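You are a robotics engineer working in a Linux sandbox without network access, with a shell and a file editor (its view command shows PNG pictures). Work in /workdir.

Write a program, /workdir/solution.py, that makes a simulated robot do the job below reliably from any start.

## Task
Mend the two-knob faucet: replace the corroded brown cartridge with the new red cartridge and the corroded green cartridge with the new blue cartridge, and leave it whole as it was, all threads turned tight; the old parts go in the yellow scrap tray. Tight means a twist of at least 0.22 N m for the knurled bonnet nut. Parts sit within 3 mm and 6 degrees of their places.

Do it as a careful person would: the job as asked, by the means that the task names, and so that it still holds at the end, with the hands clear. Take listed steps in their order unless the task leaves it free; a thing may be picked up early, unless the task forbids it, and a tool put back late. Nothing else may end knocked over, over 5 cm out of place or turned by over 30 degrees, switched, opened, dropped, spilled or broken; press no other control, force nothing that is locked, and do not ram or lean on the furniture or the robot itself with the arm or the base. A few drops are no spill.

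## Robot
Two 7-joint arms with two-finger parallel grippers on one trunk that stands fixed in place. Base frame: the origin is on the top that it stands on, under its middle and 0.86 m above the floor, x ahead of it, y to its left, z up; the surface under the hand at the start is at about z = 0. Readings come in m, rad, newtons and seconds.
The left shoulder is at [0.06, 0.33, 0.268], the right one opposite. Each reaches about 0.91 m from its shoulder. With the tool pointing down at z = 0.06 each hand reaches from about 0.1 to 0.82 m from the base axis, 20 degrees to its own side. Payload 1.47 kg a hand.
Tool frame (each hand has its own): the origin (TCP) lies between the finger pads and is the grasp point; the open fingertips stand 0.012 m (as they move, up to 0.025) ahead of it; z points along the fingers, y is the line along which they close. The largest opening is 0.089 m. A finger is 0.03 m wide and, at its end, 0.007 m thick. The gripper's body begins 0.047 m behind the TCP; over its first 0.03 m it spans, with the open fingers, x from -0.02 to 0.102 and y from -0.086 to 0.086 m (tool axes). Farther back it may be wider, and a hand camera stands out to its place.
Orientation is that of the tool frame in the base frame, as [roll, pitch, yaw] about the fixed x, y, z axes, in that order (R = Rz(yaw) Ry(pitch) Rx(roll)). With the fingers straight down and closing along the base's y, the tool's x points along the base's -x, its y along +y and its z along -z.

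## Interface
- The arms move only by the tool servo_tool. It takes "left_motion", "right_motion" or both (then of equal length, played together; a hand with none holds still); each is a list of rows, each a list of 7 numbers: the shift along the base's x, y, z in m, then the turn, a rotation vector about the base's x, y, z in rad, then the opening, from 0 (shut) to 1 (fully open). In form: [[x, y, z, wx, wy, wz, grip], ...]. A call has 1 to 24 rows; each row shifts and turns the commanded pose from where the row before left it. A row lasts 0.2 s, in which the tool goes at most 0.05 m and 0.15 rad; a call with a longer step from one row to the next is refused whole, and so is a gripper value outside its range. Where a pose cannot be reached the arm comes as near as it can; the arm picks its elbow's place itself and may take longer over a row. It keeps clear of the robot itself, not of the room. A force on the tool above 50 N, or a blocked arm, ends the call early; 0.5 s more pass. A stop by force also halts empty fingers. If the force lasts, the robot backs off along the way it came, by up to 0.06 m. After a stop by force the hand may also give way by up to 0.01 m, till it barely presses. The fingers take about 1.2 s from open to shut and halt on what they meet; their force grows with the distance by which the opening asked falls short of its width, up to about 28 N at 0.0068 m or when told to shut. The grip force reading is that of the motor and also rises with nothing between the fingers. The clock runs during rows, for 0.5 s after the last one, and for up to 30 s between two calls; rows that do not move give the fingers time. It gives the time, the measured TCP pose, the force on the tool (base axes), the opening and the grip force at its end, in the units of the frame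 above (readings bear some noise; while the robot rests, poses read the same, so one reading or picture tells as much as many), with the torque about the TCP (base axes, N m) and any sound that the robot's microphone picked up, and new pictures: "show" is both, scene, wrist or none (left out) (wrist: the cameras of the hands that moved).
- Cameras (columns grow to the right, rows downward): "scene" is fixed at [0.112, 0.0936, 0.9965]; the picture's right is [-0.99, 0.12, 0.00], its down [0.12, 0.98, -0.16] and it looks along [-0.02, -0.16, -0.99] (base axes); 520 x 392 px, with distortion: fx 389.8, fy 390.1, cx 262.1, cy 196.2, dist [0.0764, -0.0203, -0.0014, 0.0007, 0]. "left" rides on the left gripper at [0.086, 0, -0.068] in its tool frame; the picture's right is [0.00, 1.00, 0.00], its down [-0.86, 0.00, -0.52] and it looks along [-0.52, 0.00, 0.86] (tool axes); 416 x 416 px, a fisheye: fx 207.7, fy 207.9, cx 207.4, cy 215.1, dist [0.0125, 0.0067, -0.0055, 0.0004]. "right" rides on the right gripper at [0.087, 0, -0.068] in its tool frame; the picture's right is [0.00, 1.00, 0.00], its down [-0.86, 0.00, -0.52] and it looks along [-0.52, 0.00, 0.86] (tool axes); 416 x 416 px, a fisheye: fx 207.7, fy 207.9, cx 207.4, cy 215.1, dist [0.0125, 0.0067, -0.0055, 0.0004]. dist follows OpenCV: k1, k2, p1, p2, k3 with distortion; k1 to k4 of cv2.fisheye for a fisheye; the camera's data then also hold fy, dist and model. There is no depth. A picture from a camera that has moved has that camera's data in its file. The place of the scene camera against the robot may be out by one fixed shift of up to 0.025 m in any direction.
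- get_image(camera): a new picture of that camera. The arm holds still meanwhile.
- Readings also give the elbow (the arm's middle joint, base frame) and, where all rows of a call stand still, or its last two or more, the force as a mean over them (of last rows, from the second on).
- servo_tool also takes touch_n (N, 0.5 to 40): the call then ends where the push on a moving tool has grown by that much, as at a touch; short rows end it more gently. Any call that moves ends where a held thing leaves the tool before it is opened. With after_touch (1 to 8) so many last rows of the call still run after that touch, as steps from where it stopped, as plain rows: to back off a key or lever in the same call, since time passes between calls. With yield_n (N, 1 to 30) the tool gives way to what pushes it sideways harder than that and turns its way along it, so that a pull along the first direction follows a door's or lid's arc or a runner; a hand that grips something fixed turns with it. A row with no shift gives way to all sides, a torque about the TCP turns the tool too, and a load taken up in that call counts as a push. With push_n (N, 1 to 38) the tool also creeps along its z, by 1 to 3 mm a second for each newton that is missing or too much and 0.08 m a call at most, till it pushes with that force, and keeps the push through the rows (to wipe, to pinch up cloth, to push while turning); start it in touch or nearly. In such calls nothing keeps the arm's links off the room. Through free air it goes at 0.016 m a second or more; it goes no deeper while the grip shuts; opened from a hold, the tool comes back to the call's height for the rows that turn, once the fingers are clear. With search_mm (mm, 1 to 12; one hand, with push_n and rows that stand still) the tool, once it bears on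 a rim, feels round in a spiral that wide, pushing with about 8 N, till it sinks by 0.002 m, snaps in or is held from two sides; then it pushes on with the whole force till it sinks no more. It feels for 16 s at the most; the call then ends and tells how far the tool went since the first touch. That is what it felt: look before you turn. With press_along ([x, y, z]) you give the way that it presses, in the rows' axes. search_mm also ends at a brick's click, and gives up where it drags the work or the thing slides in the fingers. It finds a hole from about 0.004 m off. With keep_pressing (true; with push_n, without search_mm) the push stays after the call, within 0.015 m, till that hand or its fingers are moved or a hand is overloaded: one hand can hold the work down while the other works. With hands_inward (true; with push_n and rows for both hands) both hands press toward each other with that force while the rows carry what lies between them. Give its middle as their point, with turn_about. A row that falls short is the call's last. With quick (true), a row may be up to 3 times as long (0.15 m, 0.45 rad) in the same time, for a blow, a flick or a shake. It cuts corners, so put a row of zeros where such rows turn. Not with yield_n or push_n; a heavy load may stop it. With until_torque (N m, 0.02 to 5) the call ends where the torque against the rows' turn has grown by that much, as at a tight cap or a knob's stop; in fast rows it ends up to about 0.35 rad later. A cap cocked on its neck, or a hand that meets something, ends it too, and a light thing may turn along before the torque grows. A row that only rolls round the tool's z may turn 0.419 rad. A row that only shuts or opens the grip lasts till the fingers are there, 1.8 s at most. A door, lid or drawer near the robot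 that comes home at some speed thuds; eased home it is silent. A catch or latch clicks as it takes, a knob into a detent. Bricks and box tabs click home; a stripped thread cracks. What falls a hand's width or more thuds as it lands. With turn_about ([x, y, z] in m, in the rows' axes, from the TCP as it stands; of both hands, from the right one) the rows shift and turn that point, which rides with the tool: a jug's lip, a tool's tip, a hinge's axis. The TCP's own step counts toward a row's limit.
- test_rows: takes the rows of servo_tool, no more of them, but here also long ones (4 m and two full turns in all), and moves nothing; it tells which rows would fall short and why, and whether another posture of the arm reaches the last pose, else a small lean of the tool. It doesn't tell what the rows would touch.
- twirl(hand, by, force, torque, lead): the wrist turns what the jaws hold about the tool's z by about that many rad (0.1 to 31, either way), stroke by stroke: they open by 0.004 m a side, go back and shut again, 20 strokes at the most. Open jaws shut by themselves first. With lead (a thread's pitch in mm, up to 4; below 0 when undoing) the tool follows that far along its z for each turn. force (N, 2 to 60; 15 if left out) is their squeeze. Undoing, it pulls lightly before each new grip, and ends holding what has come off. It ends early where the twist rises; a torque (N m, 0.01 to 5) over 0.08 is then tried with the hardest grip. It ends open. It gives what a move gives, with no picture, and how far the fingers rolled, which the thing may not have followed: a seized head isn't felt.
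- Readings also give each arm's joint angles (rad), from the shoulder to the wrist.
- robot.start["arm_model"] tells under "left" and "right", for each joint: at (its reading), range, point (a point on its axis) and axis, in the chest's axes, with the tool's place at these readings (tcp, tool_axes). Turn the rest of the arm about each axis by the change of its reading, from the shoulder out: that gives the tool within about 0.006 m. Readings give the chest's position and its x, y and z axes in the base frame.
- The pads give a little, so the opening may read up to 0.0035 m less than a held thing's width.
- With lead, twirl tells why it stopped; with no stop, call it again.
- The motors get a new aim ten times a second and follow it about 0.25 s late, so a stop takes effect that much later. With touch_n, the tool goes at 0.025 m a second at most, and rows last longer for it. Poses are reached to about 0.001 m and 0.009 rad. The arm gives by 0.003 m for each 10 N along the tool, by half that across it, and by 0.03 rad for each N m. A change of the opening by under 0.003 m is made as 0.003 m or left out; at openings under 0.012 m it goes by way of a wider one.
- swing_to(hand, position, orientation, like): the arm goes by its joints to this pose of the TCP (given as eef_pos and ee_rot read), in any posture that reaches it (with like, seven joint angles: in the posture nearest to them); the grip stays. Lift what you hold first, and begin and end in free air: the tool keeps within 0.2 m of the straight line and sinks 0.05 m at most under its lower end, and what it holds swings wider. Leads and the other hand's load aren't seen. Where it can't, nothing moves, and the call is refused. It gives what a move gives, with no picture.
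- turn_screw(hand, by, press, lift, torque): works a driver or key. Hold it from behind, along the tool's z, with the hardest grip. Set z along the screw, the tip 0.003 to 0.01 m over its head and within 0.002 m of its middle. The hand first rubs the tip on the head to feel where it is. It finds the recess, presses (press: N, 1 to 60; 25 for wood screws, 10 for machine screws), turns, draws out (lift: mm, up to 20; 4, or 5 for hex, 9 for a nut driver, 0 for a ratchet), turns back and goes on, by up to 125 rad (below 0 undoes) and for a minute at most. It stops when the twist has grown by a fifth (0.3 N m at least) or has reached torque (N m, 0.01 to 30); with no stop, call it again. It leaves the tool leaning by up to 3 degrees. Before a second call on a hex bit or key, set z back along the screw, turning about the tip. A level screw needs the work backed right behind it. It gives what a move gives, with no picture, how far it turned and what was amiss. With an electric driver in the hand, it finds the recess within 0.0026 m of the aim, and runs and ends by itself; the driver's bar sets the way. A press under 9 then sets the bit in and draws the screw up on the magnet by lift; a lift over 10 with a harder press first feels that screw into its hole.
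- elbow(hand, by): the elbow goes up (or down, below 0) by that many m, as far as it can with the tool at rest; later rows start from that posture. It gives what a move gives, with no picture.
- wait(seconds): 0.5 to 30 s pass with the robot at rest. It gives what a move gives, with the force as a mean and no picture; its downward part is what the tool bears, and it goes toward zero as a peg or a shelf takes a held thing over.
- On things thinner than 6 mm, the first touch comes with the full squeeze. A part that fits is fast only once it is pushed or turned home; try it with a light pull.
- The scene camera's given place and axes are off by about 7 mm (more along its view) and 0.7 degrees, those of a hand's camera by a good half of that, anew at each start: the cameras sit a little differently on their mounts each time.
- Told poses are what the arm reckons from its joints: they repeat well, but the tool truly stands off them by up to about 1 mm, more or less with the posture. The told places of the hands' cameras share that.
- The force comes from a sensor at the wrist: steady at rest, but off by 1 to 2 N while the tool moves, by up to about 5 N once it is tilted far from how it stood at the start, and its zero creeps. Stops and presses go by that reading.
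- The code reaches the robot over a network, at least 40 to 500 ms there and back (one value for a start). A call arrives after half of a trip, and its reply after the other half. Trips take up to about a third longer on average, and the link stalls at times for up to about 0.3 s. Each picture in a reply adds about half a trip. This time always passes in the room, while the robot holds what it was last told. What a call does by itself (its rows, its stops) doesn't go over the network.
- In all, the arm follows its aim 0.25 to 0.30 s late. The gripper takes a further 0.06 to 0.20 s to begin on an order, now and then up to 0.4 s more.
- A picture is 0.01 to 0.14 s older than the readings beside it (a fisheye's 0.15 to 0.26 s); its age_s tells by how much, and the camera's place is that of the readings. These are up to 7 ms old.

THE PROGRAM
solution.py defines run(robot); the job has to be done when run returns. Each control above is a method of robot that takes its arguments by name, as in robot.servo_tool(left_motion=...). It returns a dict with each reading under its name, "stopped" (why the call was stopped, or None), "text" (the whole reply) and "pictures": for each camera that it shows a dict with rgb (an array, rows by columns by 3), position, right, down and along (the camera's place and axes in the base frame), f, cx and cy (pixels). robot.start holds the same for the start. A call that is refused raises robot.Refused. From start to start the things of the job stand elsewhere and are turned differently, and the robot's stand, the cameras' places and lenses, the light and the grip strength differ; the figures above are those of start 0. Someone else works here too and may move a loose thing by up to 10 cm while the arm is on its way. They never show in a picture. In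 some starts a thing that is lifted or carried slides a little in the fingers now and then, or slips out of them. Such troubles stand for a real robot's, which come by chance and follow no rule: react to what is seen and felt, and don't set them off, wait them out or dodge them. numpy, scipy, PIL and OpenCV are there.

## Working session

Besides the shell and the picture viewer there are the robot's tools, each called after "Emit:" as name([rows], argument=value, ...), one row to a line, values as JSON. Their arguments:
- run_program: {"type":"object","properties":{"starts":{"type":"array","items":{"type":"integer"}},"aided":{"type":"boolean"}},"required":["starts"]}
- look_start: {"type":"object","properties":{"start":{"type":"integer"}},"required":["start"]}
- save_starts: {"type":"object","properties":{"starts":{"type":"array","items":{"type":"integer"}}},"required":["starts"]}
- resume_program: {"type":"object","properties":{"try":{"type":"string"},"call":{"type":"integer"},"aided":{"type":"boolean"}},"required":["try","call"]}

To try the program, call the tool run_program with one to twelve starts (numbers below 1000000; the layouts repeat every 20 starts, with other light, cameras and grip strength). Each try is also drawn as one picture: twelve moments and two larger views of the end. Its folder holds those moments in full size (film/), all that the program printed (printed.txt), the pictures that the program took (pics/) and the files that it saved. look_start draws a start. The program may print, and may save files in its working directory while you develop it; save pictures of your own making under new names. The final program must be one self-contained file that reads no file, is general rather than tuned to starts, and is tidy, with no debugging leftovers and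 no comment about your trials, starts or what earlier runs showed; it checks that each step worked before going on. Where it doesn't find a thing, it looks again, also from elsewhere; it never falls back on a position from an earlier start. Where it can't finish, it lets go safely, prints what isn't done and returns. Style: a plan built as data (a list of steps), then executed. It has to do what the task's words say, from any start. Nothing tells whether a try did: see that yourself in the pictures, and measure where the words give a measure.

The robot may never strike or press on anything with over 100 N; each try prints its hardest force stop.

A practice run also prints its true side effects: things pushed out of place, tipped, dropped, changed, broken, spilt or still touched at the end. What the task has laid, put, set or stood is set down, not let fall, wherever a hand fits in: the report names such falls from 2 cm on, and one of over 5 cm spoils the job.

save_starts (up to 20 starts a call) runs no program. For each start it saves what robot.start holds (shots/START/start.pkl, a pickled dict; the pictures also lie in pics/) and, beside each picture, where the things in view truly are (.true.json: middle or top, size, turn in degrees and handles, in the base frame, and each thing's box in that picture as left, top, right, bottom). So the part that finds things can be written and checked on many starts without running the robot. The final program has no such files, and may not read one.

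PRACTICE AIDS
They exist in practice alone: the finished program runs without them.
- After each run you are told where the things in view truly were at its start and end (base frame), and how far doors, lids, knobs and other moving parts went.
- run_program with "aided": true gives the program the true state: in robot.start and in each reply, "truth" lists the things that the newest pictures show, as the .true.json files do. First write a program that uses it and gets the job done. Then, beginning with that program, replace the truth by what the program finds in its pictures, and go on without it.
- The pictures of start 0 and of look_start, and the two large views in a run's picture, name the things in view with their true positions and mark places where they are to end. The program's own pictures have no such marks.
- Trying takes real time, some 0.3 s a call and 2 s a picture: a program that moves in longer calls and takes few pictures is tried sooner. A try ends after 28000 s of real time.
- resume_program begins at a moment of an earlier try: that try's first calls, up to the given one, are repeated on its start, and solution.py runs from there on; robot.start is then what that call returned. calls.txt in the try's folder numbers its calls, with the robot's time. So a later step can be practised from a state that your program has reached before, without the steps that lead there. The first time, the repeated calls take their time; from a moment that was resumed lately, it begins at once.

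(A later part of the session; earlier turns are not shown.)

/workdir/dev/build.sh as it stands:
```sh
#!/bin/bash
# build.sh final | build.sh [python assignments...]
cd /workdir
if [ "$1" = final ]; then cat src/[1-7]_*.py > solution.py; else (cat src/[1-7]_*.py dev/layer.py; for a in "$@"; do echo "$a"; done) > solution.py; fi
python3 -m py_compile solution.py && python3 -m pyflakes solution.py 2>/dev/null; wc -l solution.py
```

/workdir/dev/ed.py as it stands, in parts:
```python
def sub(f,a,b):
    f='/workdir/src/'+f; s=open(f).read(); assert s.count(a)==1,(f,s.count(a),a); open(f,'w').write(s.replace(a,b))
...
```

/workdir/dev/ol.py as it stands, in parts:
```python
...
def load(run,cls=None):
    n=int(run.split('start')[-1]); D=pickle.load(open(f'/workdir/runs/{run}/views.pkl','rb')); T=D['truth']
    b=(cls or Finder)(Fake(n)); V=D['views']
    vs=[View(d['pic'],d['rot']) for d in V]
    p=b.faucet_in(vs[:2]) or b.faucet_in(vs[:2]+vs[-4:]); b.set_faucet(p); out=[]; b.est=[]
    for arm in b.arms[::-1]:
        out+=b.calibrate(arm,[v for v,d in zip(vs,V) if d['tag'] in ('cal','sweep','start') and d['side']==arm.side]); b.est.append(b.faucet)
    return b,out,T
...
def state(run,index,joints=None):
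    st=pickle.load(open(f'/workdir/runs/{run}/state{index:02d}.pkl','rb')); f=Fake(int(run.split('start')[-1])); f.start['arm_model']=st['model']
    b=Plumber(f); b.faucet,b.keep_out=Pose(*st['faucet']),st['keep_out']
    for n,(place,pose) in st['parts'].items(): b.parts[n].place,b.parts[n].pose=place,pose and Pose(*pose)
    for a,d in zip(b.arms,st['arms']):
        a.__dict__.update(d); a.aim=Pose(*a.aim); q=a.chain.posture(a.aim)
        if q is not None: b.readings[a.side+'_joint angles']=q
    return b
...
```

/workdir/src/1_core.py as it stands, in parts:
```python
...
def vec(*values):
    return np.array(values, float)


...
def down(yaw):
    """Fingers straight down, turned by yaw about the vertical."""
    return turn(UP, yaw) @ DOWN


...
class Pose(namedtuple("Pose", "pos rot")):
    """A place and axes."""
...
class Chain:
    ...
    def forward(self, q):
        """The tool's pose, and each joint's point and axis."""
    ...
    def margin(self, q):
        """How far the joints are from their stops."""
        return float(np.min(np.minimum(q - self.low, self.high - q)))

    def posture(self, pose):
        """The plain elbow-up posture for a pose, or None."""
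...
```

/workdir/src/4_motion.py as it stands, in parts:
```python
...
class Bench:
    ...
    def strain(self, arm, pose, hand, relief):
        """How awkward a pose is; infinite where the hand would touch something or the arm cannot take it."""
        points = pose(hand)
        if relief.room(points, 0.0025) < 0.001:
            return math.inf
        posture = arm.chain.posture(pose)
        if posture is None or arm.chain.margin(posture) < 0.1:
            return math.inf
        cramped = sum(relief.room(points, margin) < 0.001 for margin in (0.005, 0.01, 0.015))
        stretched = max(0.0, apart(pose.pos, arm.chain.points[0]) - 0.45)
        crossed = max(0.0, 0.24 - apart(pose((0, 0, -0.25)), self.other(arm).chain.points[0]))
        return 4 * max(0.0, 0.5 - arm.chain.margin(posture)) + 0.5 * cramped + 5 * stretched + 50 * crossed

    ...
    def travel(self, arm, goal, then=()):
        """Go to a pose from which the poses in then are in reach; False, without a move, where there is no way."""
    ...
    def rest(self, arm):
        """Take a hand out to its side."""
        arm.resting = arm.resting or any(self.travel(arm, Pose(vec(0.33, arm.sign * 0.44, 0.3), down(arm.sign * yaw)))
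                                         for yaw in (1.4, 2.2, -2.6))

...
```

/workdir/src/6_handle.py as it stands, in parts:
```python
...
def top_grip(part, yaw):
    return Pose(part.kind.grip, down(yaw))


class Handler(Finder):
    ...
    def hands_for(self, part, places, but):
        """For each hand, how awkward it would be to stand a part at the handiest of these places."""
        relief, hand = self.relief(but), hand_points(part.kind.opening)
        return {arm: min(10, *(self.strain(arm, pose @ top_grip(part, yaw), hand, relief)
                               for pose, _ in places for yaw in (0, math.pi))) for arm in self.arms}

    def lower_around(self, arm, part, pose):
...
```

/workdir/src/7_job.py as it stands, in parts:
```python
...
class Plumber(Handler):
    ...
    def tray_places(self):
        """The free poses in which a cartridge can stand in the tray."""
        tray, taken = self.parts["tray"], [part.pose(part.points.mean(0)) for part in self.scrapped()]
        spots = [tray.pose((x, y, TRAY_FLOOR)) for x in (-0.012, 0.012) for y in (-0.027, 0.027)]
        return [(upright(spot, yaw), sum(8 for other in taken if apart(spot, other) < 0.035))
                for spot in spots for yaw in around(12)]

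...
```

```bash
cd /workdir && cat dev/layer.py dev/ed.py dev/ol.py; W=220 dev/L 028_start41 | head -120
```

```text
# ================================================================ practice layer
import pickle, time, traceback, functools, os, sys
np.set_printoptions(precision=4, suppress=True, linewidth=250, legacy='1.25')
LOG = open('log.txt', 'a', buffering=1)
def log(*a): print(*a, file=LOG)
DEPTH = [0]; NCALL = [0]; NVIEW = [0]; TRUTH = {}; B = [None]
TN = {'cover': 'chrome spout cover', 'tray': 'yellow scrap tray', 'red knob': 'red faucet knob', 'blue knob': 'blue faucet knob',
      'red nut': 'knurled bonnet nut', 'blue nut': 'knurled bonnet nut', 'red cartridge': 'new red cartridge', 'blue cartridge': 'new blue cartridge',
      'brown cartridge': 'corroded brown cartridge', 'green cartridge': 'corroded green cartridge'}
MID = {'cover': (-0.034, 0, 0.052), 'tray': (0, 0, 0.011), 'knob': (0, 0, 0.016), 'nut': (0, 0, 0.0085), 'cartridge': (0, 0, 0.03)}
def ind(): return '  ' * DEPTH[0]
def true_of(part, near):
    c = [t for t in B[0].readings.get('truth') or [] if t['name'] == TN[part.name]]
    return min(c, key=lambda t: np.linalg.norm(vec(*t['centre']) - near)) if c else None
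def err(part, pose):
    if pose is None: return 'no pose'
    m = pose(MID[part.kind.name]); t = true_of(part, m)
    s = '%s tilt %.0f' % (np.round(m, 3), math.degrees(pose.tilt))
    return s + (' ERR %s ttilt %s tyaw %s' % (np.round((m - t['centre']) * 1000, 1), t.get('tilt'), t.get('yaw')) if t else '')
class Spy:
    def __init__(self, robot): self.r = robot; self.start = robot.start; self.Refused = robot.Refused
    def __getattr__(self, name):
        def f(**k):
            try: reply = getattr(self.r, name)(**k)
            except self.r.Refused as e:
                log(ind(), 'REFUSED', name, e); raise
            NCALL[0] += 1
            if name == 'test_rows':
                if 'fall short' in reply['text']: log(ind(), '  test:', reply['text'][:200].replace('\n', ' '))
            elif name not in ('wait', 'get_image'):
                h = 'left' if 'left_motion' in k or k.get('hand') == 'left' else 'right'
                rows = np.array(k.get(h + '_motion', [[0] * 7]))
                extra = [x for x in reply['text'].split('\n') if not x.startswith(('left_', 'right_', 'chest', 'time', 'stopped', 'taken', 'stops so', 'left joints', 'right joints'))]
                st = (reply['stopped'] or '').replace('the force on the tool changed by as much as was asked', 'TOUCH').split('; the commanded')[0]
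                if QUIET[0] is not None:
                    F = reply[h + '_wrist_force']; QUIET[0].append('%.0f:%.0f/%.0f%s' % (reply[h + '_eef_pos'][2] * 1000, F[2], math.hypot(*F[:2]), '!' + st[:40] + str(extra)[:60] if st or extra else ''))
                else: log(ind(), '#%d' % NCALL[0], h[0], 't%.0f' % reply['time'], name if name != 'servo_tool' else '', len(rows), {a: b for a, b in k.items() if 'motion' not in a} or '',
                    np.array(reply[h + '_eef_pos']), 'j7 %.2f' % reply[h + '_joint angles'][6], 'F', reply[h + '_wrist_force'], 'Tz', reply[h + '_ft_torque'][2], 'g', reply[h + '_finger_gap'], st[:150], str(extra)[:200] if extra else '')
            return reply
        return f
def trace(cls, name, after=None):
    inner = getattr(cls, name)
    @functools.wraps(inner)
    def outer(self, *a, **k):
        desc = ' '.join(x.name if isinstance(x, Part) else x.side if isinstance(x, Arm) else x if isinstance(x, str) else '' for x in a)
        log(ind() + '>', name, desc, 'cpu%.0f' % time.process_time()); DEPTH[0] += 1
        try: out = inner(self, *a, **k)
        except Trouble as e:
            log(ind(), 'TROUBLE', e); raise
        finally: DEPTH[0] -= 1
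        if after: log(ind() + '<', name, after(self, out, *a))
        return out
    setattr(cls, name, outer)
def ferr(b, *_):
    t = [t for t in b.readings.get('truth') or [] if t['name'] == 'faucet body']
    return '%s yaw %.3f' % (b.faucet.pos, rotvec(b.faucet.rot)[2]) + (' ERR %s tyaw %s' % (np.round((b.faucet.pos - t[0]['centre'])[:2] * 1000, 1), t[0]['yaw']) if t else '')
LAST = [None]
_view = Arm.view
def view(self):
    v = _view(self); NVIEW[0] += 1; LAST[0] = v
    pickle.dump({'pic': v.picture, 'rot': v.tool, 'pos': self.pos, 'side': self.side, 'err': self.camera_error, 'gains': self.camera_gains, 'gap': self.gap,
                 'truth': self.readings.get('truth'), 'faucet': B[0].faucet and tuple(B[0].faucet),
                 'parts': {n: (p.place, p.pose and tuple(p.pose)) for n, p in B[0].parts.items()}}, open('v%03d.pkl' % NVIEW[0], 'wb'))
    log(ind(), 'view', NVIEW[0], ('HELD ' + self.load.name + ' ' + err(self.load, self.pose @ self.load_pose)) if self.load else '')
    return v
Arm.view = view
for n in ('survey', 'stand_up', 'take_off', 'scrap', 'insert', 'screw_on', 'fit_cover', 'fit_knob', 'withdraw', 'draw', 'pull_off', 'take_up', 'pick', 'park', 'set_down', 'take_hold', 'hold_board',
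          'lower_around', 'bring', 'feel_in', 'regrip', 'back_off', 'rest'):
    if n != 'rest': trace(Plumber, n)
for n in ('tighten', 'is_fast'): trace(Plumber, n, lambda b, out, *a: out)
trace(Plumber, 'press', lambda b, out, *a: (round(out[0], 4), 'snap' in out[1]))
trace(Plumber, 'sight_faucet', ferr)
trace(Plumber, 'calibrate', lambda b, out, arm, views: '%s cam %s gains %s' % (ferr(b), np.round(arm.camera_error * 1000, 1), np.round(arm.camera_gains, 2)))
trace(Plumber, 'locate', lambda b, out, part: err(part, part.pose))
trace(Plumber, 'ranked', lambda b, out, part, views: [('%.2f' % b.rating(part, views, p), err(part, p)) for p in out])
trace(Plumber, 'confirm', lambda b, out, arm, part: (out, 'q %.2f' % LAST[0].quality(part.kind.marks, part.pose), err(part, part.pose)))
_travel = Bench.travel
def travel(self, arm, goal, then=()):
    n = NCALL[0]; ok = _travel(self, arm, goal, then)
    if not ok and NCALL[0] > n: log(ind(), 'noway', arm.side, goal.pos, 'wrist', goal((0, 0, -0.25)), 'x', np.round(goal.rot[:, 0], 1))
    return ok
Bench.travel = travel
_feel = Plumber.feel_in
def feel_in(self, arm, pose, within):
    arm.view(); t = [t for t in self.readings.get('truth') or [] if t['name'] == 'faucet body']
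    log(ind(), 'FAUCET', ferr(self)); return _feel(self, arm, pose, within)
Plumber.feel_in = feel_in
_slide = Arm.slide
QUIET = [None]
def slide(self, by, most):
    QUIET[0] = []; z = self.pos
    try: return _slide(self, by, most)
    finally:
        q, QUIET[0] = QUIET[0], None
        log(ind(), '#%d' % NCALL[0], self.side[0], 'SLIDE', round(by, 4), most, z, '->', self.pos, 'g', self.gap, ' '.join(q))
Arm.slide = slide
def save_state(b, index):
    pickle.dump({'index': index, 'calls': NCALL[0], 'faucet': b.faucet and tuple(b.faucet), 'keep_out': b.keep_out, 'model': b.readings['arm_model'],
                 'parts': {n: (p.place, p.pose and tuple(p.pose)) for n, p in b.parts.items()},
                 'without': [(v.picture, v.tool, v.gains, v.origin, v.axes) for v in b.parts['cover'].views_without] if index == 1 else None,
                 'arms': [dict(aim=tuple(a.aim), asked_gap=a.asked_gap, camera_error=a.camera_error, camera_gains=a.camera_gains, resting=a.resting) for a in b.arms]},
                open('state%02d.pkl' % index, 'wb'))
_attempt = attempt
def attempt(plumber, *step):
    B[0] = plumber
    if step in FULL_PLAN: save_state(plumber, FULL_PLAN.index(step))
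    log('=====', step, 'calls', NCALL[0], 't', plumber.readings['time'], 'real', time.strftime('%H:%M:%S'))
    return _attempt(plumber, *step)
FULL_PLAN = list(PLAN)
_run = run
def run(robot):
    global PLAN
    spy = Spy(robot)
    if globals().get('RESUME'):
        st = pickle.load(open(RESUME, 'rb')); spy.start = dict(robot.start, arm_model=st['model']); NCALL[0] = st['calls']
        PLAN = PLAN[st['index']:]; init = Plumber.__init__
        def again(b, r):
            init(b, r); b.faucet, b.keep_out = Pose(*st['faucet']), st['keep_out']
            s1 = pickle.load(open(RESUME[:-6] + '01.pkl', 'rb')); W = []
            for pic, tool, g, o, ax in s1.get('without') or []:
                W.append(View(pic, tool, gains=g)); W[-1].origin, W[-1].axes = o, ax
            for p in b.parts.values():
                if p.place == 'seat': p.views_without = W
            for n, (place, pose) in st['parts'].items(): b.parts[n].place, b.parts[n].pose = place.replace('tray', 'bench') if place else None, pose and Pose(*pose)
            for a, d in zip(b.arms, st['arms']): a.__dict__.update(d); a.aim = Pose(*a.aim)
        Plumber.__init__ = again
    if globals().get('STEPS'): PLAN = STEPS
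    if globals().get('UNTIL'): PLAN = [s for s in PLAN if FULL_PLAN.index(s) < UNTIL]
    try: _run(spy)
    except Exception:
        traceback.print_exc(); traceback.print_exc(file=LOG)
    log('END', time.strftime('%H:%M:%S'))
def sub(f,a,b):
    f='/workdir/src/'+f; s=open(f).read(); assert s.count(a)==1,(f,s.count(a),a); open(f,'w').write(s.replace(a,b))
def between(f,a,b,new):
    f='/workdir/src/'+f; s=open(f).read(); assert s.count(a)==1,(f,s.count(a),a); i=s.index(a); j=s.index(b,i+1) if b else len(s); open(f,'w').write(s[:i]+new+s[j:])
import pickle,time,json,glob,os,sys
for f in sorted(glob.glob('/workdir/src/[1-7]_*.py')): exec(compile(open(f).read(),f,'exec'))
np.set_printoptions(precision=4,suppress=True,linewidth=200,legacy='1.25')
class Fake:
    Refused=RuntimeError
    def __init__(s,n): s.start=pickle.load(open(f'/workdir/shots/{n%20}/start.pkl','rb'))
def load(run,cls=None):
    n=int(run.split('start')[-1]); D=pickle.load(open(f'/workdir/runs/{run}/views.pkl','rb')); T=D['truth']
    b=(cls or Finder)(Fake(n)); V=D['views']
    vs=[View(d['pic'],d['rot']) for d in V]
    p=b.faucet_in(vs[:2]) or b.faucet_in(vs[:2]+vs[-4:]); b.set_faucet(p); out=[]; b.est=[]
    for arm in b.arms[::-1]:
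        out+=b.calibrate(arm,[v for v,d in zip(vs,V) if d['tag'] in ('cal','sweep','start') and d['side']==arm.side]); b.est.append(b.faucet)
    return b,out,T
RUNS=['015_start0','015_start4']+[os.path.basename(r) for r in sorted(glob.glob('/workdir/runs/016_*'))]

def overlay(view,marks,pose,half=30,z=5,line=True):
    c=np.round(view.project(pose(marks[0].points.mean(0)))).astype(int); M=np.array([[z,0,-(c[0]-half)*z+0.],[0,z,-(c[1]-half)*z]])
    im=cv2.warpAffine(np.clip(view.picture['rgb']*view.gains,0,255).astype(np.uint8),M,(2*half*z,)*2,flags=cv2.INTER_CUBIC)[:,:,::-1].copy()
    for m in marks:
        if m.weight>=0 and line: cv2.polylines(im,[cv2.convexHull(np.round(view.project(pose(m.points))*z+M[:,2]).astype(np.int32))],True,(0,255,0),1)
    cv2.putText(im,'%.2f'%view.quality(marks,pose),(2,12),0,0.45,(255,255,0),1)
    return im
def sheet(ims,cols):
    while len(ims)%cols: ims.append(np.zeros_like(ims[0]))
    cv2.imwrite('/workdir/dev/m.png',np.vstack([np.hstack(ims[i:i+cols]) for i in range(0,len(ims),cols)]))
_ALL=None
def quick(run,cls=None):
    global _ALL
    if _ALL is None: _ALL=pickle.load(open('/workdir/dev/all.pkl','rb'))
    D=_ALL[run]; b=(cls or Finder)(Fake(int(run.split('start')[-1]))); b.set_faucet(Pose(*D['faucet']))
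    for a,(e,g) in zip(b.arms,D['err']): a.camera_error,a.camera_gains=e,g
    return b,[View(p,t,*D['err'][s]) for (p,t),s in zip(D['views'],D['sides'])],D['T']
def state(run,index,joints=None):
    st=pickle.load(open(f'/workdir/runs/{run}/state{index:02d}.pkl','rb')); f=Fake(int(run.split('start')[-1])); f.start['arm_model']=st['model']
    b=Plumber(f); b.faucet,b.keep_out=Pose(*st['faucet']),st['keep_out']
    for n,(place,pose) in st['parts'].items(): b.parts[n].place,b.parts[n].pose=place,pose and Pose(*pose)
    for a,d in zip(b.arms,st['arms']):
        a.__dict__.update(d); a.aim=Pose(*a.aim); q=a.chain.posture(a.aim)
        if q is not None: b.readings[a.side+'_joint angles']=q
    return b
def vload(run,i):
    d=pickle.load(open(f'/workdir/runs/{run}/v{i:03d}.pkl','rb')); v=View(d['pic'],d['rot'],d['err'],d['gains']); v.d=d; return v
===== ('scrap', 'green cartridge') calls 614 t 855.5 real 21:49:14
> scrap green cartridge
  > park tray
  > sight_faucet 
     #616 r t858 7 [0.3554 0.1345 0.1899] j7 -2.36 F [-0.3, 0.4, -0.4] Tz 0.01 g 0.0516 
     view 1 
     #620 r t861 5 [0.3548 0.0149 0.1896] j7 -2.27 F [-0.6, 0.4, -0.3] Tz 0.0 g 0.0516 
     view 2 
  < sight_faucet [0.3357 0.0746 -0. ] yaw 0.012 ERR [1.7 1.6] ty -89.0
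  > take_hold green cartridge 
     #623 r t864 1 [0.3548 0.0152 0.1897] j7 -2.27 F [-0.5, 0.4, -0.3] Tz 0.01 g 0.0308 
     #625 r t865 3 [0.3361 0.0233 0.1518] j7 -2.29 F [-0.4, 0.7, -0.4] Tz 0.01 g 0.0308 
    > lower_around right green cartridge 
       #626 r t866 1 [0.3361 0.0232 0.152] j7 -2.28 F [-0.3, 0.2, -0.4] Tz 0.01 g 0.0308 
       #627 r t868 1 {'touch_n': 5} [0.3363 0.0231 0.1067] j7 -2.38 F [-0.2, 0.4, -0.4] Tz 0.01 g 0.0308 
       #628 r t869 1 [0.3363 0.0238 0.1069] j7 -2.38 F [-0.4, 0.4, -0.5] Tz 0.01 g 0.0308 
     #629 r t870 1 [0.3362 0.023 0.1065] j7 -2.38 F [-0.4, -2.2, -0.2] Tz 0.0 g 0.0149 
  > draw right 
     #643 r SLIDE 0.034 13 [0.3362 0.023 0.1065] -> [0.336 0.0279 0.1421] g 0.0152 107:-9/2 110:-7/2 113:-8/3 114:-10/2 115:-12/0 121:-5/4 124:-6/2 125:-7/2 127:-8/2 128:-12/1 131:-12/1 136:-1/0 139:-1/0 142:-1/0
     test: right hand FS: row 5, 6, 7 (row 5: the arm would meet the other arm; short by 0.018 m and 0.0 rad; another posture of the arm reaches the last pose)
     test: right hand FS: row 6, 7, 8 (row 6: the arm would meet the other arm; short by 0.018 m and 0.0 rad; another posture of the arm reaches the last pose)
     test: right hand FS: row 6, 7, 8 (row 6: the arm would meet the other arm; short by 0.018 m and 0.0 rad; another posture of the arm reaches the last pose)
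     test: right hand FS: row 5, 6, 7, 8 (row 5: the arm would meet the other arm; short by 0.018 m and 0.0 rad; another posture of the arm reaches the last pose)
   noway right [0.3316 0.3089 0.151] wrist [0.3316 0.309 0.401] x [-1. 0. 0.]
     test: right hand FS: row 5, 6 (row 5: the arm would meet the other arm; short by 0.004 m and 0.0 rad; another posture of the arm reaches the last pose)
     test: right hand FS: row 6, 7, 8 (row 6: the arm would meet the other arm; short by 0.004 m and 0.0 rad; another posture of the arm reaches the last pose)
     test: right hand FS: row 6, 7 (row 6: the arm would meet the other arm; short by 0.004 m and 0.0 rad; another posture of the arm reaches the last pose)
     test: right hand FS: row 5, 6, 7 (row 5: the arm would meet the other arm; short by 0.004 m and 0.0 rad; another posture of the arm reaches the last pose)
   noway right [0.3556 0.3093 0.151] wrist [0.3556 0.3094 0.401] x [-1. 0. 0.]
     test: right hand FS: row 5, 6, 7 (row 5: the arm would meet the other arm; short by 0.018 m and 0.07 rad; another posture of the arm reaches the last pose)
     test: right hand FS: row 6, 7, 8 (row 6: the arm would meet the other arm; short by 0.018 m and 0.07 rad; another posture of the arm reaches the last pose)
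     test: right hand FS: row 10, 11 (row 10: the arm would meet the other arm; short by 0.018 m and 0.0 rad; another posture of the arm reaches the last pose)
     test: right hand FS: row 5, 6, 7, 8, 9, 10, 11 (row 5: the arm would meet the other arm; short by 0.018 m and 0.0 rad; another posture of the arm reaches the last pose)
   noway right [0.3317 0.309 0.151] wrist [0.3317 0.309 0.401] x [-0.5 0.9 0.]
   #657 r t888 11 [0.3547 0.305 0.1507] j7 -1.19 F [-0.3, 0.3, -0.7] Tz 0.01 g 0.0152 ['right hand out of reach, approached as far as the arm can: row 10 (row 10: the arm would meet the other arm; short by 0.004 m and 0.
  > confirm right tray
     view 3 HELD green cartridge [0.355 0.305 0.126] tilt 0 ERR [0.9 0. 1.1] tt 1 ty -149.0
  < confirm (True, 'q 0.70', '[0.343 0.281 0.023] tilt 0 ERR [-1. 0.2 0.] tt 0 ty -90.0')
  > set_down right 
     #660 r t890 2 [0.3559 0.3085 0.0916] j7 -1.16 F [-0.4, 0.9, -0.5] Tz 0.0 g 0.0149 
     #661 r t892 1 {'touch_n': 2.5} [0.3559 0.3088 0.072] j7 -1.15 F [-0.5, 0.6, -0.1] Tz 0.01 g 0.0149 TOUCH 
     #662 r t893 1 [0.3551 0.3078 0.0719] j7 -1.16 F [-0.4, 0.5, -0.7] Tz 0.0 g 0.0308 
     #663 r t894 3 [0.3557 0.3083 0.1173] j7 -1.14 F [-0.1, 0.7, -0.7] Tz 0.0 g 0.0308 
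  > confirm right green cartridge
     view 4 
  < confirm (True, 'q 0.53', '[0.356 0.307 0.046] tilt 0 ERR [1.8 -0.1 0.] tt 0 ty -152.0')
===== ('insert', 'blue cartridge') calls 665 t 895.2 real 21:50:10
> insert blue cartridge
  > stand_up blue cartridge
    > park blue cartridge
  > bring blue cartridge 
    > park blue cartridge
    > sight_faucet 
         test: right hand FS: row 1 (row 1: the arm would meet the other arm; short by 0.005 m and 0.0 rad; another posture of the arm reaches the last pose)
       #668 r t896 13 [0.3559 0.3081 0.1172] j7 -1.14 F [-0.4, 0.3, -0.9] Tz 0.02 g 0.0308 ['right hand out of reach, approached as far as the arm can: row 2 (row 2: the arm would meet the other arm; short by 0.005 m and
       TROUBLE the right hand did not get through: out of reach
     TROUBLE the right hand did not get through: out of reach
   TROUBLE the right hand did not get through: out of reach
> back_off 
   #669 r t897 4 [0.3558 0.3081 0.1172] j7 -1.14 F [-0.2, 0.3, -0.6] Tz 0.01 g 0.0308 ['right hand out of reach, approached as far as the arm can: row 1 (row 1: the arm would meet the other arm; short by 0.016 m and 0.0 
> insert blue cartridge
  > stand_up blue cartridge
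    > park blue cartridge
  > bring blue cartridge 
    > park blue cartridge
    > sight_faucet 
         test: right hand FS: row 1 (row 1: the arm would meet the other arm; short by 0.005 m and 0.0 rad; another posture of the arm reaches the last pose)
       #672 r t898 13 [0.3559 0.3081 0.1172] j7 -1.14 F [-0.3, 0.2, -0.8] Tz 0.01 g 0.0308 ['right hand out of reach, approached as far as the arm can: row 2 (row 2: the arm would meet the other arm; short by 0.005 m and
       TROUBLE the right hand did not get through: out of reach
     TROUBLE the right hand did not get through: out of reach
   TROUBLE the right hand did not get through: out of reach
> back_off 
   #673 r t899 4 [0.3558 0.3081 0.1172] j7 -1.14 F [-0.4, 0.2, -0.6] Tz 0.01 g 0.0308 ['right hand out of reach, approached as far as the arm can: row 1 (row 1: the arm would meet the other arm; short by 0.016 m and 0.0 
> insert blue cartridge
  > stand_up blue cartridge
    > park blue cartridge
  > bring blue cartridge 
    > park blue cartridge
    > sight_faucet 
         test: right hand FS: row 1 (row 1: the arm would meet the other arm; short by 0.005 m and 0.0 rad; another posture of the arm reaches the last pose)
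       #676 r t900 13 [0.3558 0.3081 0.1172] j7 -1.14 F [-0.4, 0.4, -0.7] Tz 0.01 g 0.0308 ['right hand out of reach, approached as far as the arm can: row 2 (row 2: the arm would meet the other arm; short by 0.005 m and
       TROUBLE the right hand did not get through: out of reach
     TROUBLE the right hand did not get through: out of reach
   TROUBLE the right hand did not get through: out of reach
> back_off 
   #677 r t901 4 [0.3558 0.3081 0.1172] j7 -1.14 F [-0.4, 0.4, -0.6] Tz 0.01 g 0.0308 ['right hand out of reach, approached as far as the arm can: row 1 (row 1: the arm would meet the other arm; short by 0.016 m and 0.0 
> insert blue cartridge
  > stand_up blue cartridge
    > park blue cartridge
  > bring blue cartridge 
    > park blue cartridge
    > sight_faucet 
         test: right hand FS: row 1 (row 1: the arm would meet the other arm; short by 0.005 m and 0.0 rad; another posture of the arm reaches the last pose)
       #680 r t902 13 [0.3558 0.3081 0.1172] j7 -1.14 F [-0.5, 0.4, -0.6] Tz 0.01 g 0.0308 ['right hand out of reach, approached as far as the arm can: row 2 (row 2: the arm would meet the other arm; short by 0.005 m and
       TROUBLE the right hand did not get through: out of reach
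     TROUBLE the right hand did not get through: out of reach
   TROUBLE the right hand did not get through: out of reach
> back_off 
   #681 r t903 4 [0.3558 0.3081 0.1172] j7 -1.14 F [-0.4, 0.3, -0.6] Tz 0.01 g 0.0308 ['right hand out of reach, approached as far as the arm can: row 1 (row 1: the arm would meet the other arm; short by 0.016 m and 0.0 
> insert blue cartridge
  > stand_up blue cartridge
    > park blue cartridge
  > bring blue cartridge 
    > park blue cartridge
    > sight_faucet 
         test: right hand FS: row 1 (row 1: the arm would meet the other arm; short by 0.005 m and 0.0 rad; another posture of the arm reaches the last pose)
       #684 r t905 13 [0.3559 0.3081 0.1172] j7 -1.14 F [-0.2, 0.4, -0.6] Tz 0.01 g 0.0308 ['right hand out of reach, approached as far as the arm can: row 2 (row 2: the arm would meet the other arm; short by 0.005 m and
       TROUBLE the right hand did not get through: out of reach
     TROUBLE the right hand did not get through: out of reach
   TROUBLE the right hand did not get through: out of reach
> back_off 
   #685 r t905 4 [0.3558 0.3081 0.1172] j7 -1.14 F [-0.3, 0.4, -0.6] Tz 0.01 g 0.0308 ['right hand out of reach, approached as far as the arm can: row 1 (row 1: the arm would meet the other arm; short by 0.016 m and 0.0 
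> insert blue cartridge
  > stand_up blue cartridge
    > park blue cartridge
  > bring blue cartridge 
    > park blue cartridge
    > sight_faucet 
         test: right hand FS: row 1 (row 1: the arm would meet the other arm; short by 0.005 m and 0.0 rad; another posture of the arm reaches the last pose)
       #688 r t907 13 [0.3558 0.3081 0.1172] j7 -1.14 F [-0.5, 0.5, -0.8] Tz 0.01 g 0.0308 ['right hand out of reach, approached as far as the arm can: row 2 (row 2: the arm would meet the other arm; short by 0.005 m and
```

```bash
cd /workdir && cat > /tmp/e.py <<'EOF'
exec(open('/workdir/dev/ed.py').read())
sub('4_motion.py','''        arm.resting = arm.resting or any(self.travel(arm, Pose(vec(0.33, arm.sign * 0.44, 0.3), down(arm.sign * yaw)))
''','''        arm.resting = arm.resting or any(self.travel(arm, Pose(vec(0.26, arm.sign * 0.57, 0.3), down(arm.sign * yaw)))
''')
sub('4_motion.py','0.5 * cramped + 5 * stretched','0.5 * cramped + 10 * stretched')
sub('6_handle.py','''        return {arm: min(10, *(self.strain(arm, pose @ top_grip(part, yaw), hand, relief)
                               for pose, _ in places for yaw in (0, math.pi))) for arm in self.arms}
''','''        return {arm: min(20, *(cost + self.strain(arm, pose @ top_grip(part, yaw), hand, relief)
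                               for pose, cost in places for yaw in around(4))) for arm in self.arms}
''')
EOF
python3 /tmp/e.py
cat > /tmp/t.py <<'EOF'
exec(open('/workdir/dev/ol.py').read())
b=state('025_start41',11)
for a in b.arms:
    for yaw in (1.4,2.2,-2.6,0.8):
        q=a.chain.posture(Pose(vec(0.26,a.sign*0.57,0.3),down(a.sign*yaw)))
        print(a.side,yaw,q, None if q is None else (a.chain.margin(q), a.chain.forward(q)[1][3]))
t=time.time()
print({a.side:v for a,v in b.hands_for(b.parts['green cartridge'],b.tray_places(),[b.parts['tray']]).items()},time.time()-t)
# what stands far out to the sides
seen={}
for f in glob.glob('/workdir/shots/*/pics/*.true.json'):
    d=json.load(open(f)); d=d if isinstance(d,list) else d.get('things',d)
    for t in d:
        c=t.get('centre') or t.get('middle') or t.get('top')
        if c and abs(c[1])>0.45: seen.setdefault(t['name'],[]).append((*c,*t['size']))
for k,v in seen.items(): print(k,np.min(v,0),np.max(v,0))
EOF
python3 /tmp/t.py
```

```text
right 1.4 [-0.8762 -0.5732  0.0001  2.3549 -0.      1.3598 -2.6178] (0.4365319171061772, array([-0.0135, -0.2417,  0.5427]))
right 2.2 [-0.8763 -0.573   0.      2.3548 -0.0001  1.3598 -1.8179] (0.8042125496170973, array([-0.0135, -0.2418,  0.5427]))
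right -2.6 [-0.8764 -0.5733 -0.0002  2.355  -0.0002  1.3598 -0.335 ] (0.8040624403193504, array([-0.0135, -0.2417,  0.5427]))
right 0.8 [-0.9829 -0.575   0.0824  2.3542  0.0457  1.3612  3.0143] (0.040000000000000036, array([-0.0005, -0.2315,  0.5424]))
left 1.4 [-0.8758 -0.5737  0.      2.3555  0.      1.3598 -2.6175] (0.4368412019471051, array([-0.0136,  0.2418,  0.5426]))
left 2.2 [-0.8759 -0.5737 -0.      2.3554 -0.      1.3598 -1.8176] (0.8036240484531767, array([-0.0136,  0.2418,  0.5426]))
left -2.6 [-0.8759 -0.5738 -0.0001  2.3555 -0.0001  1.3599 -0.3345] (0.8035548640979551, array([-0.0136,  0.2418,  0.5426]))
left 0.8 [-0.9831 -0.5755  0.0827  2.3547  0.046   1.3612  3.0143] (0.040000000000000036, array([-0.0005,  0.2315,  0.5423]))
{'right': 1.9516432491098006, 'left': 0.632617234272475} 0.4602844715118408Traceback (most recent call last):
  File "/tmp/t.py", line 15, in <module>
    if c and abs(c[1])>0.45: seen.setdefault(t['name'],[]).append((*c,*t['size']))
                                                                       ~^^^^^^^^
KeyError: 'size'
```

```bash
cd /workdir && cat > /tmp/t.py <<'EOF'
import json,glob,numpy as np
np.set_printoptions(precision=3,suppress=True,linewidth=200)
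seen={}
for f in glob.glob('/workdir/shots/*/pics/*.true.json'):
    d=json.load(open(f)); d=d if isinstance(d,list) else d.get('things',d)
    for t in d:
        c=t.get('centre') or t.get('middle') or t.get('top')
        if c and abs(c[1])>0.42: seen.setdefault(t['name'],[]).append((c,t))
for k,v in seen.items(): print(k,np.min([c for c,_ in v],0),np.max([c for c,_ in v],0), {a:b for a,b in v[0][1].items() if a not in('name','box')})
EOF
python3 /tmp/t.py
```

```text
nail lamp timer key [0.498 0.438 0.086] [0.498 0.538 0.086] {'centre': [0.498, 0.538, 0.086], 'moves': 'slides', 'axis': [0.0, 0.0, -1.0], 'now': -0.0, 'shut_open': [0.0, 0.003]}
gel nail swatch [0.272 0.46  0.004] [0.272 0.46  0.004] {'centre': [0.272, 0.46, 0.004], 'size': [0.093, 0.016, 0.008], 'yaw': 0.0, 'tilt': 0, 'foot_top_z': [0.0, 0.008]}
flosser wand [ 0.421 -0.54   0.126] [ 0.471 -0.49   0.126] {'centre': [0.421, -0.49, 0.126], 'size': [0.019, 0.097, 0.122], 'yaw': -90.0, 'tilt': 0, 'foot_top_z': [0.065, 0.187]}
flosser switch [ 0.442 -0.485  0.038] [ 0.492 -0.435  0.038] {'centre': [0.442, -0.435, 0.038], 'handles': [[0.438, -0.435, 0.037]], 'moves': 'turns', 'axis': [0.0, 1.0, 0.0], 'pivot': [0.45, -0.435, 0.042], 'now': -0.0, 'shut_open': [0.0, 50.0]}
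water flosser [ 0.501 -0.51   0.088] [ 0.501 -0.46   0.088] {'centre': [0.501, -0.46, 0.088], 'size': [0.11, 0.108, 0.175], 'yaw': -90.0, 'tilt': 0, 'foot_top_z': [0.0, 0.175]}
nail lamp [0.483 0.51  0.042] [0.483 0.51  0.042] {'centre': [0.483, 0.51, 0.042], 'size': [0.192, 0.205, 0.083], 'yaw': -90.0, 'tilt': 0, 'foot_top_z': [0.0, 0.083]}
```

```bash
cd /workdir && sed -i 's/def feel_in(self, arm, pose, within):/def feel_in(self, arm, pose, within, **k):/; s/return _feel(self, arm, pose, within)/return _feel(self, arm, pose, within, **k)/' dev/layer.py && dev/build.sh "RESUME='/workdir/runs/025_start41/state11.pkl'"
```

```text
1625 solution.py
```

Emit:
resume_program(try="025_start41", call=614, aided=true)

```text
start 41: the program ran to its end; ended at 2057 s after 867 calls; force stops 0; side effects: none; picture: runs/029_start41/film.png
truly, at the start (base frame, m): new red cartridge middle [0.185, -0.2, 0.03], turned -44.0 degrees; new blue cartridge middle [0.147, -0.135, 0.01], turned 90.0 degrees; chrome spout cover middle [0.301, 0.07, 0.096], turned -90.0 degrees; red faucet knob middle [0.335, 0.121, 0.106], turned -90.0 degrees; blue faucet knob middle [0.335, 0.019, 0.106], turned -90.0 degrees; scrap top [0.345, 0.278, 0.016], turned -90.0 degrees; yellow scrap tray middle [0.345, 0.278, 0.023], turned -90.0 degrees; shaker start key middle [0.46, 0.115, 0.035], slid to -0.0 (shut 0.0, open 0.003); shaker cradle middle [0.505, 0.098, 0.049], turned to -0.0 degrees (shut 0.0, open 8.0); faucet body middle [0.335, 0.07, 0.045], turned -90.0 degrees; battery charger middle [0.543, 0.25, 0.024], turned -90.0 degrees; brush washer key middle [0.46, -0.07, 0.038], slid to -0.0 (shut 0.0, open 0.003); nail lamp timer key middle [0.498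, 0.488, 0.086], slid to -0.0 (shut 0.0, open 0.003); polish shaker middle [0.498, 0.09, 0.03], turned -90.0 degrees; rechargeable battery middle [0.536, 0.054, 0.058], turned 0.0 degrees; faucet repair board middle [0.295, 0.07, 0.02], turned -90.0 degrees
truly, at the end (base frame, m): new red cartridge middle [0.335, 0.125, 0.082], turned -45.0 degrees; new blue cartridge middle [0.335, 0.022, 0.082], turned -91.0 degrees; chrome spout cover middle [0.31, -0.225, 0.052], turned -180.0 degrees; knurled bonnet nut middle [0.335, 0.125, 0.075], turned 122.0 degrees; knurled bonnet nut middle [0.336, 0.023, 0.075], turned 104.0 degrees; red faucet knob middle [0.23, 0.154, 0.028], turned -60.0 degrees; blue faucet knob middle [0.341, -0.098, 0.028], turned -90.0 degrees; corroded brown cartridge middle [0.356, 0.255, 0.046], turned -60.0 degrees; corroded green cartridge middle [0.355, 0.305, 0.046], turned -31.0 degrees; scrap top [0.344, 0.281, 0.016], turned -90.0 degrees; beaker middle [0.26, -0.42, 0.043], turned 0.0 degrees; gel nail swatch middle [0.272, 0.41, 0.004], turned 0.0 degrees; flosser wand middle [0.471, -0.44, 0.126], turned -90.0 degrees; nail lamp middle [0.483, 0.46, 0.042], turned -90.0 degrees; flosser switch middle [0.492, -0.385, 0.038], turned to -0.0 degrees (shut 0.0, open 50.0); yellow scrap tray middle [0.344, 0.281, 0.023], turned -90.0 degrees
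truly, parts that move: shaker start key slides from 0 (shut) to 3 (open) mm: -0 at the start, -0 to -0 on the way, -0 at the end; shaker cradle turns from 0 (shut) to 8 (open) degrees: -0 at the start, -0 to -0 on the way, -0 at the end; brush washer key slides from 0 (shut) to 3 (open) mm: -0 at the start, -0 to -0 on the way, -0 at the end; nail lamp timer key slides from 0 (shut) to 3 (open) mm: -0 at the start, -0 to -0 on the way, -0 at the end; charger switch turns from 0 (shut) to 50 (open) degrees: -0 at the start, -0 to -0 on the way, -0 at the end; flosser switch turns from 0 (shut) to 50 (open) degrees: -0 at the start, -0 to -0 on the way, -0 at the end
fit_cover cover: the cover is not where it was seen
fit_cover cover: the cover is not where it was seen
fit_cover cover: the cover is not where it was seen
fit_cover cover: the cover is not where it was seen
fit_cover cover: the cover is not where it was seen
fit_cover cover: the cover is not where it was seen
fit_cover cover: the cover is not where it was seen
Not done: fit_cover cover; fit_knob red knob; fit_knob blue knob; sight_faucet; withdraw
```

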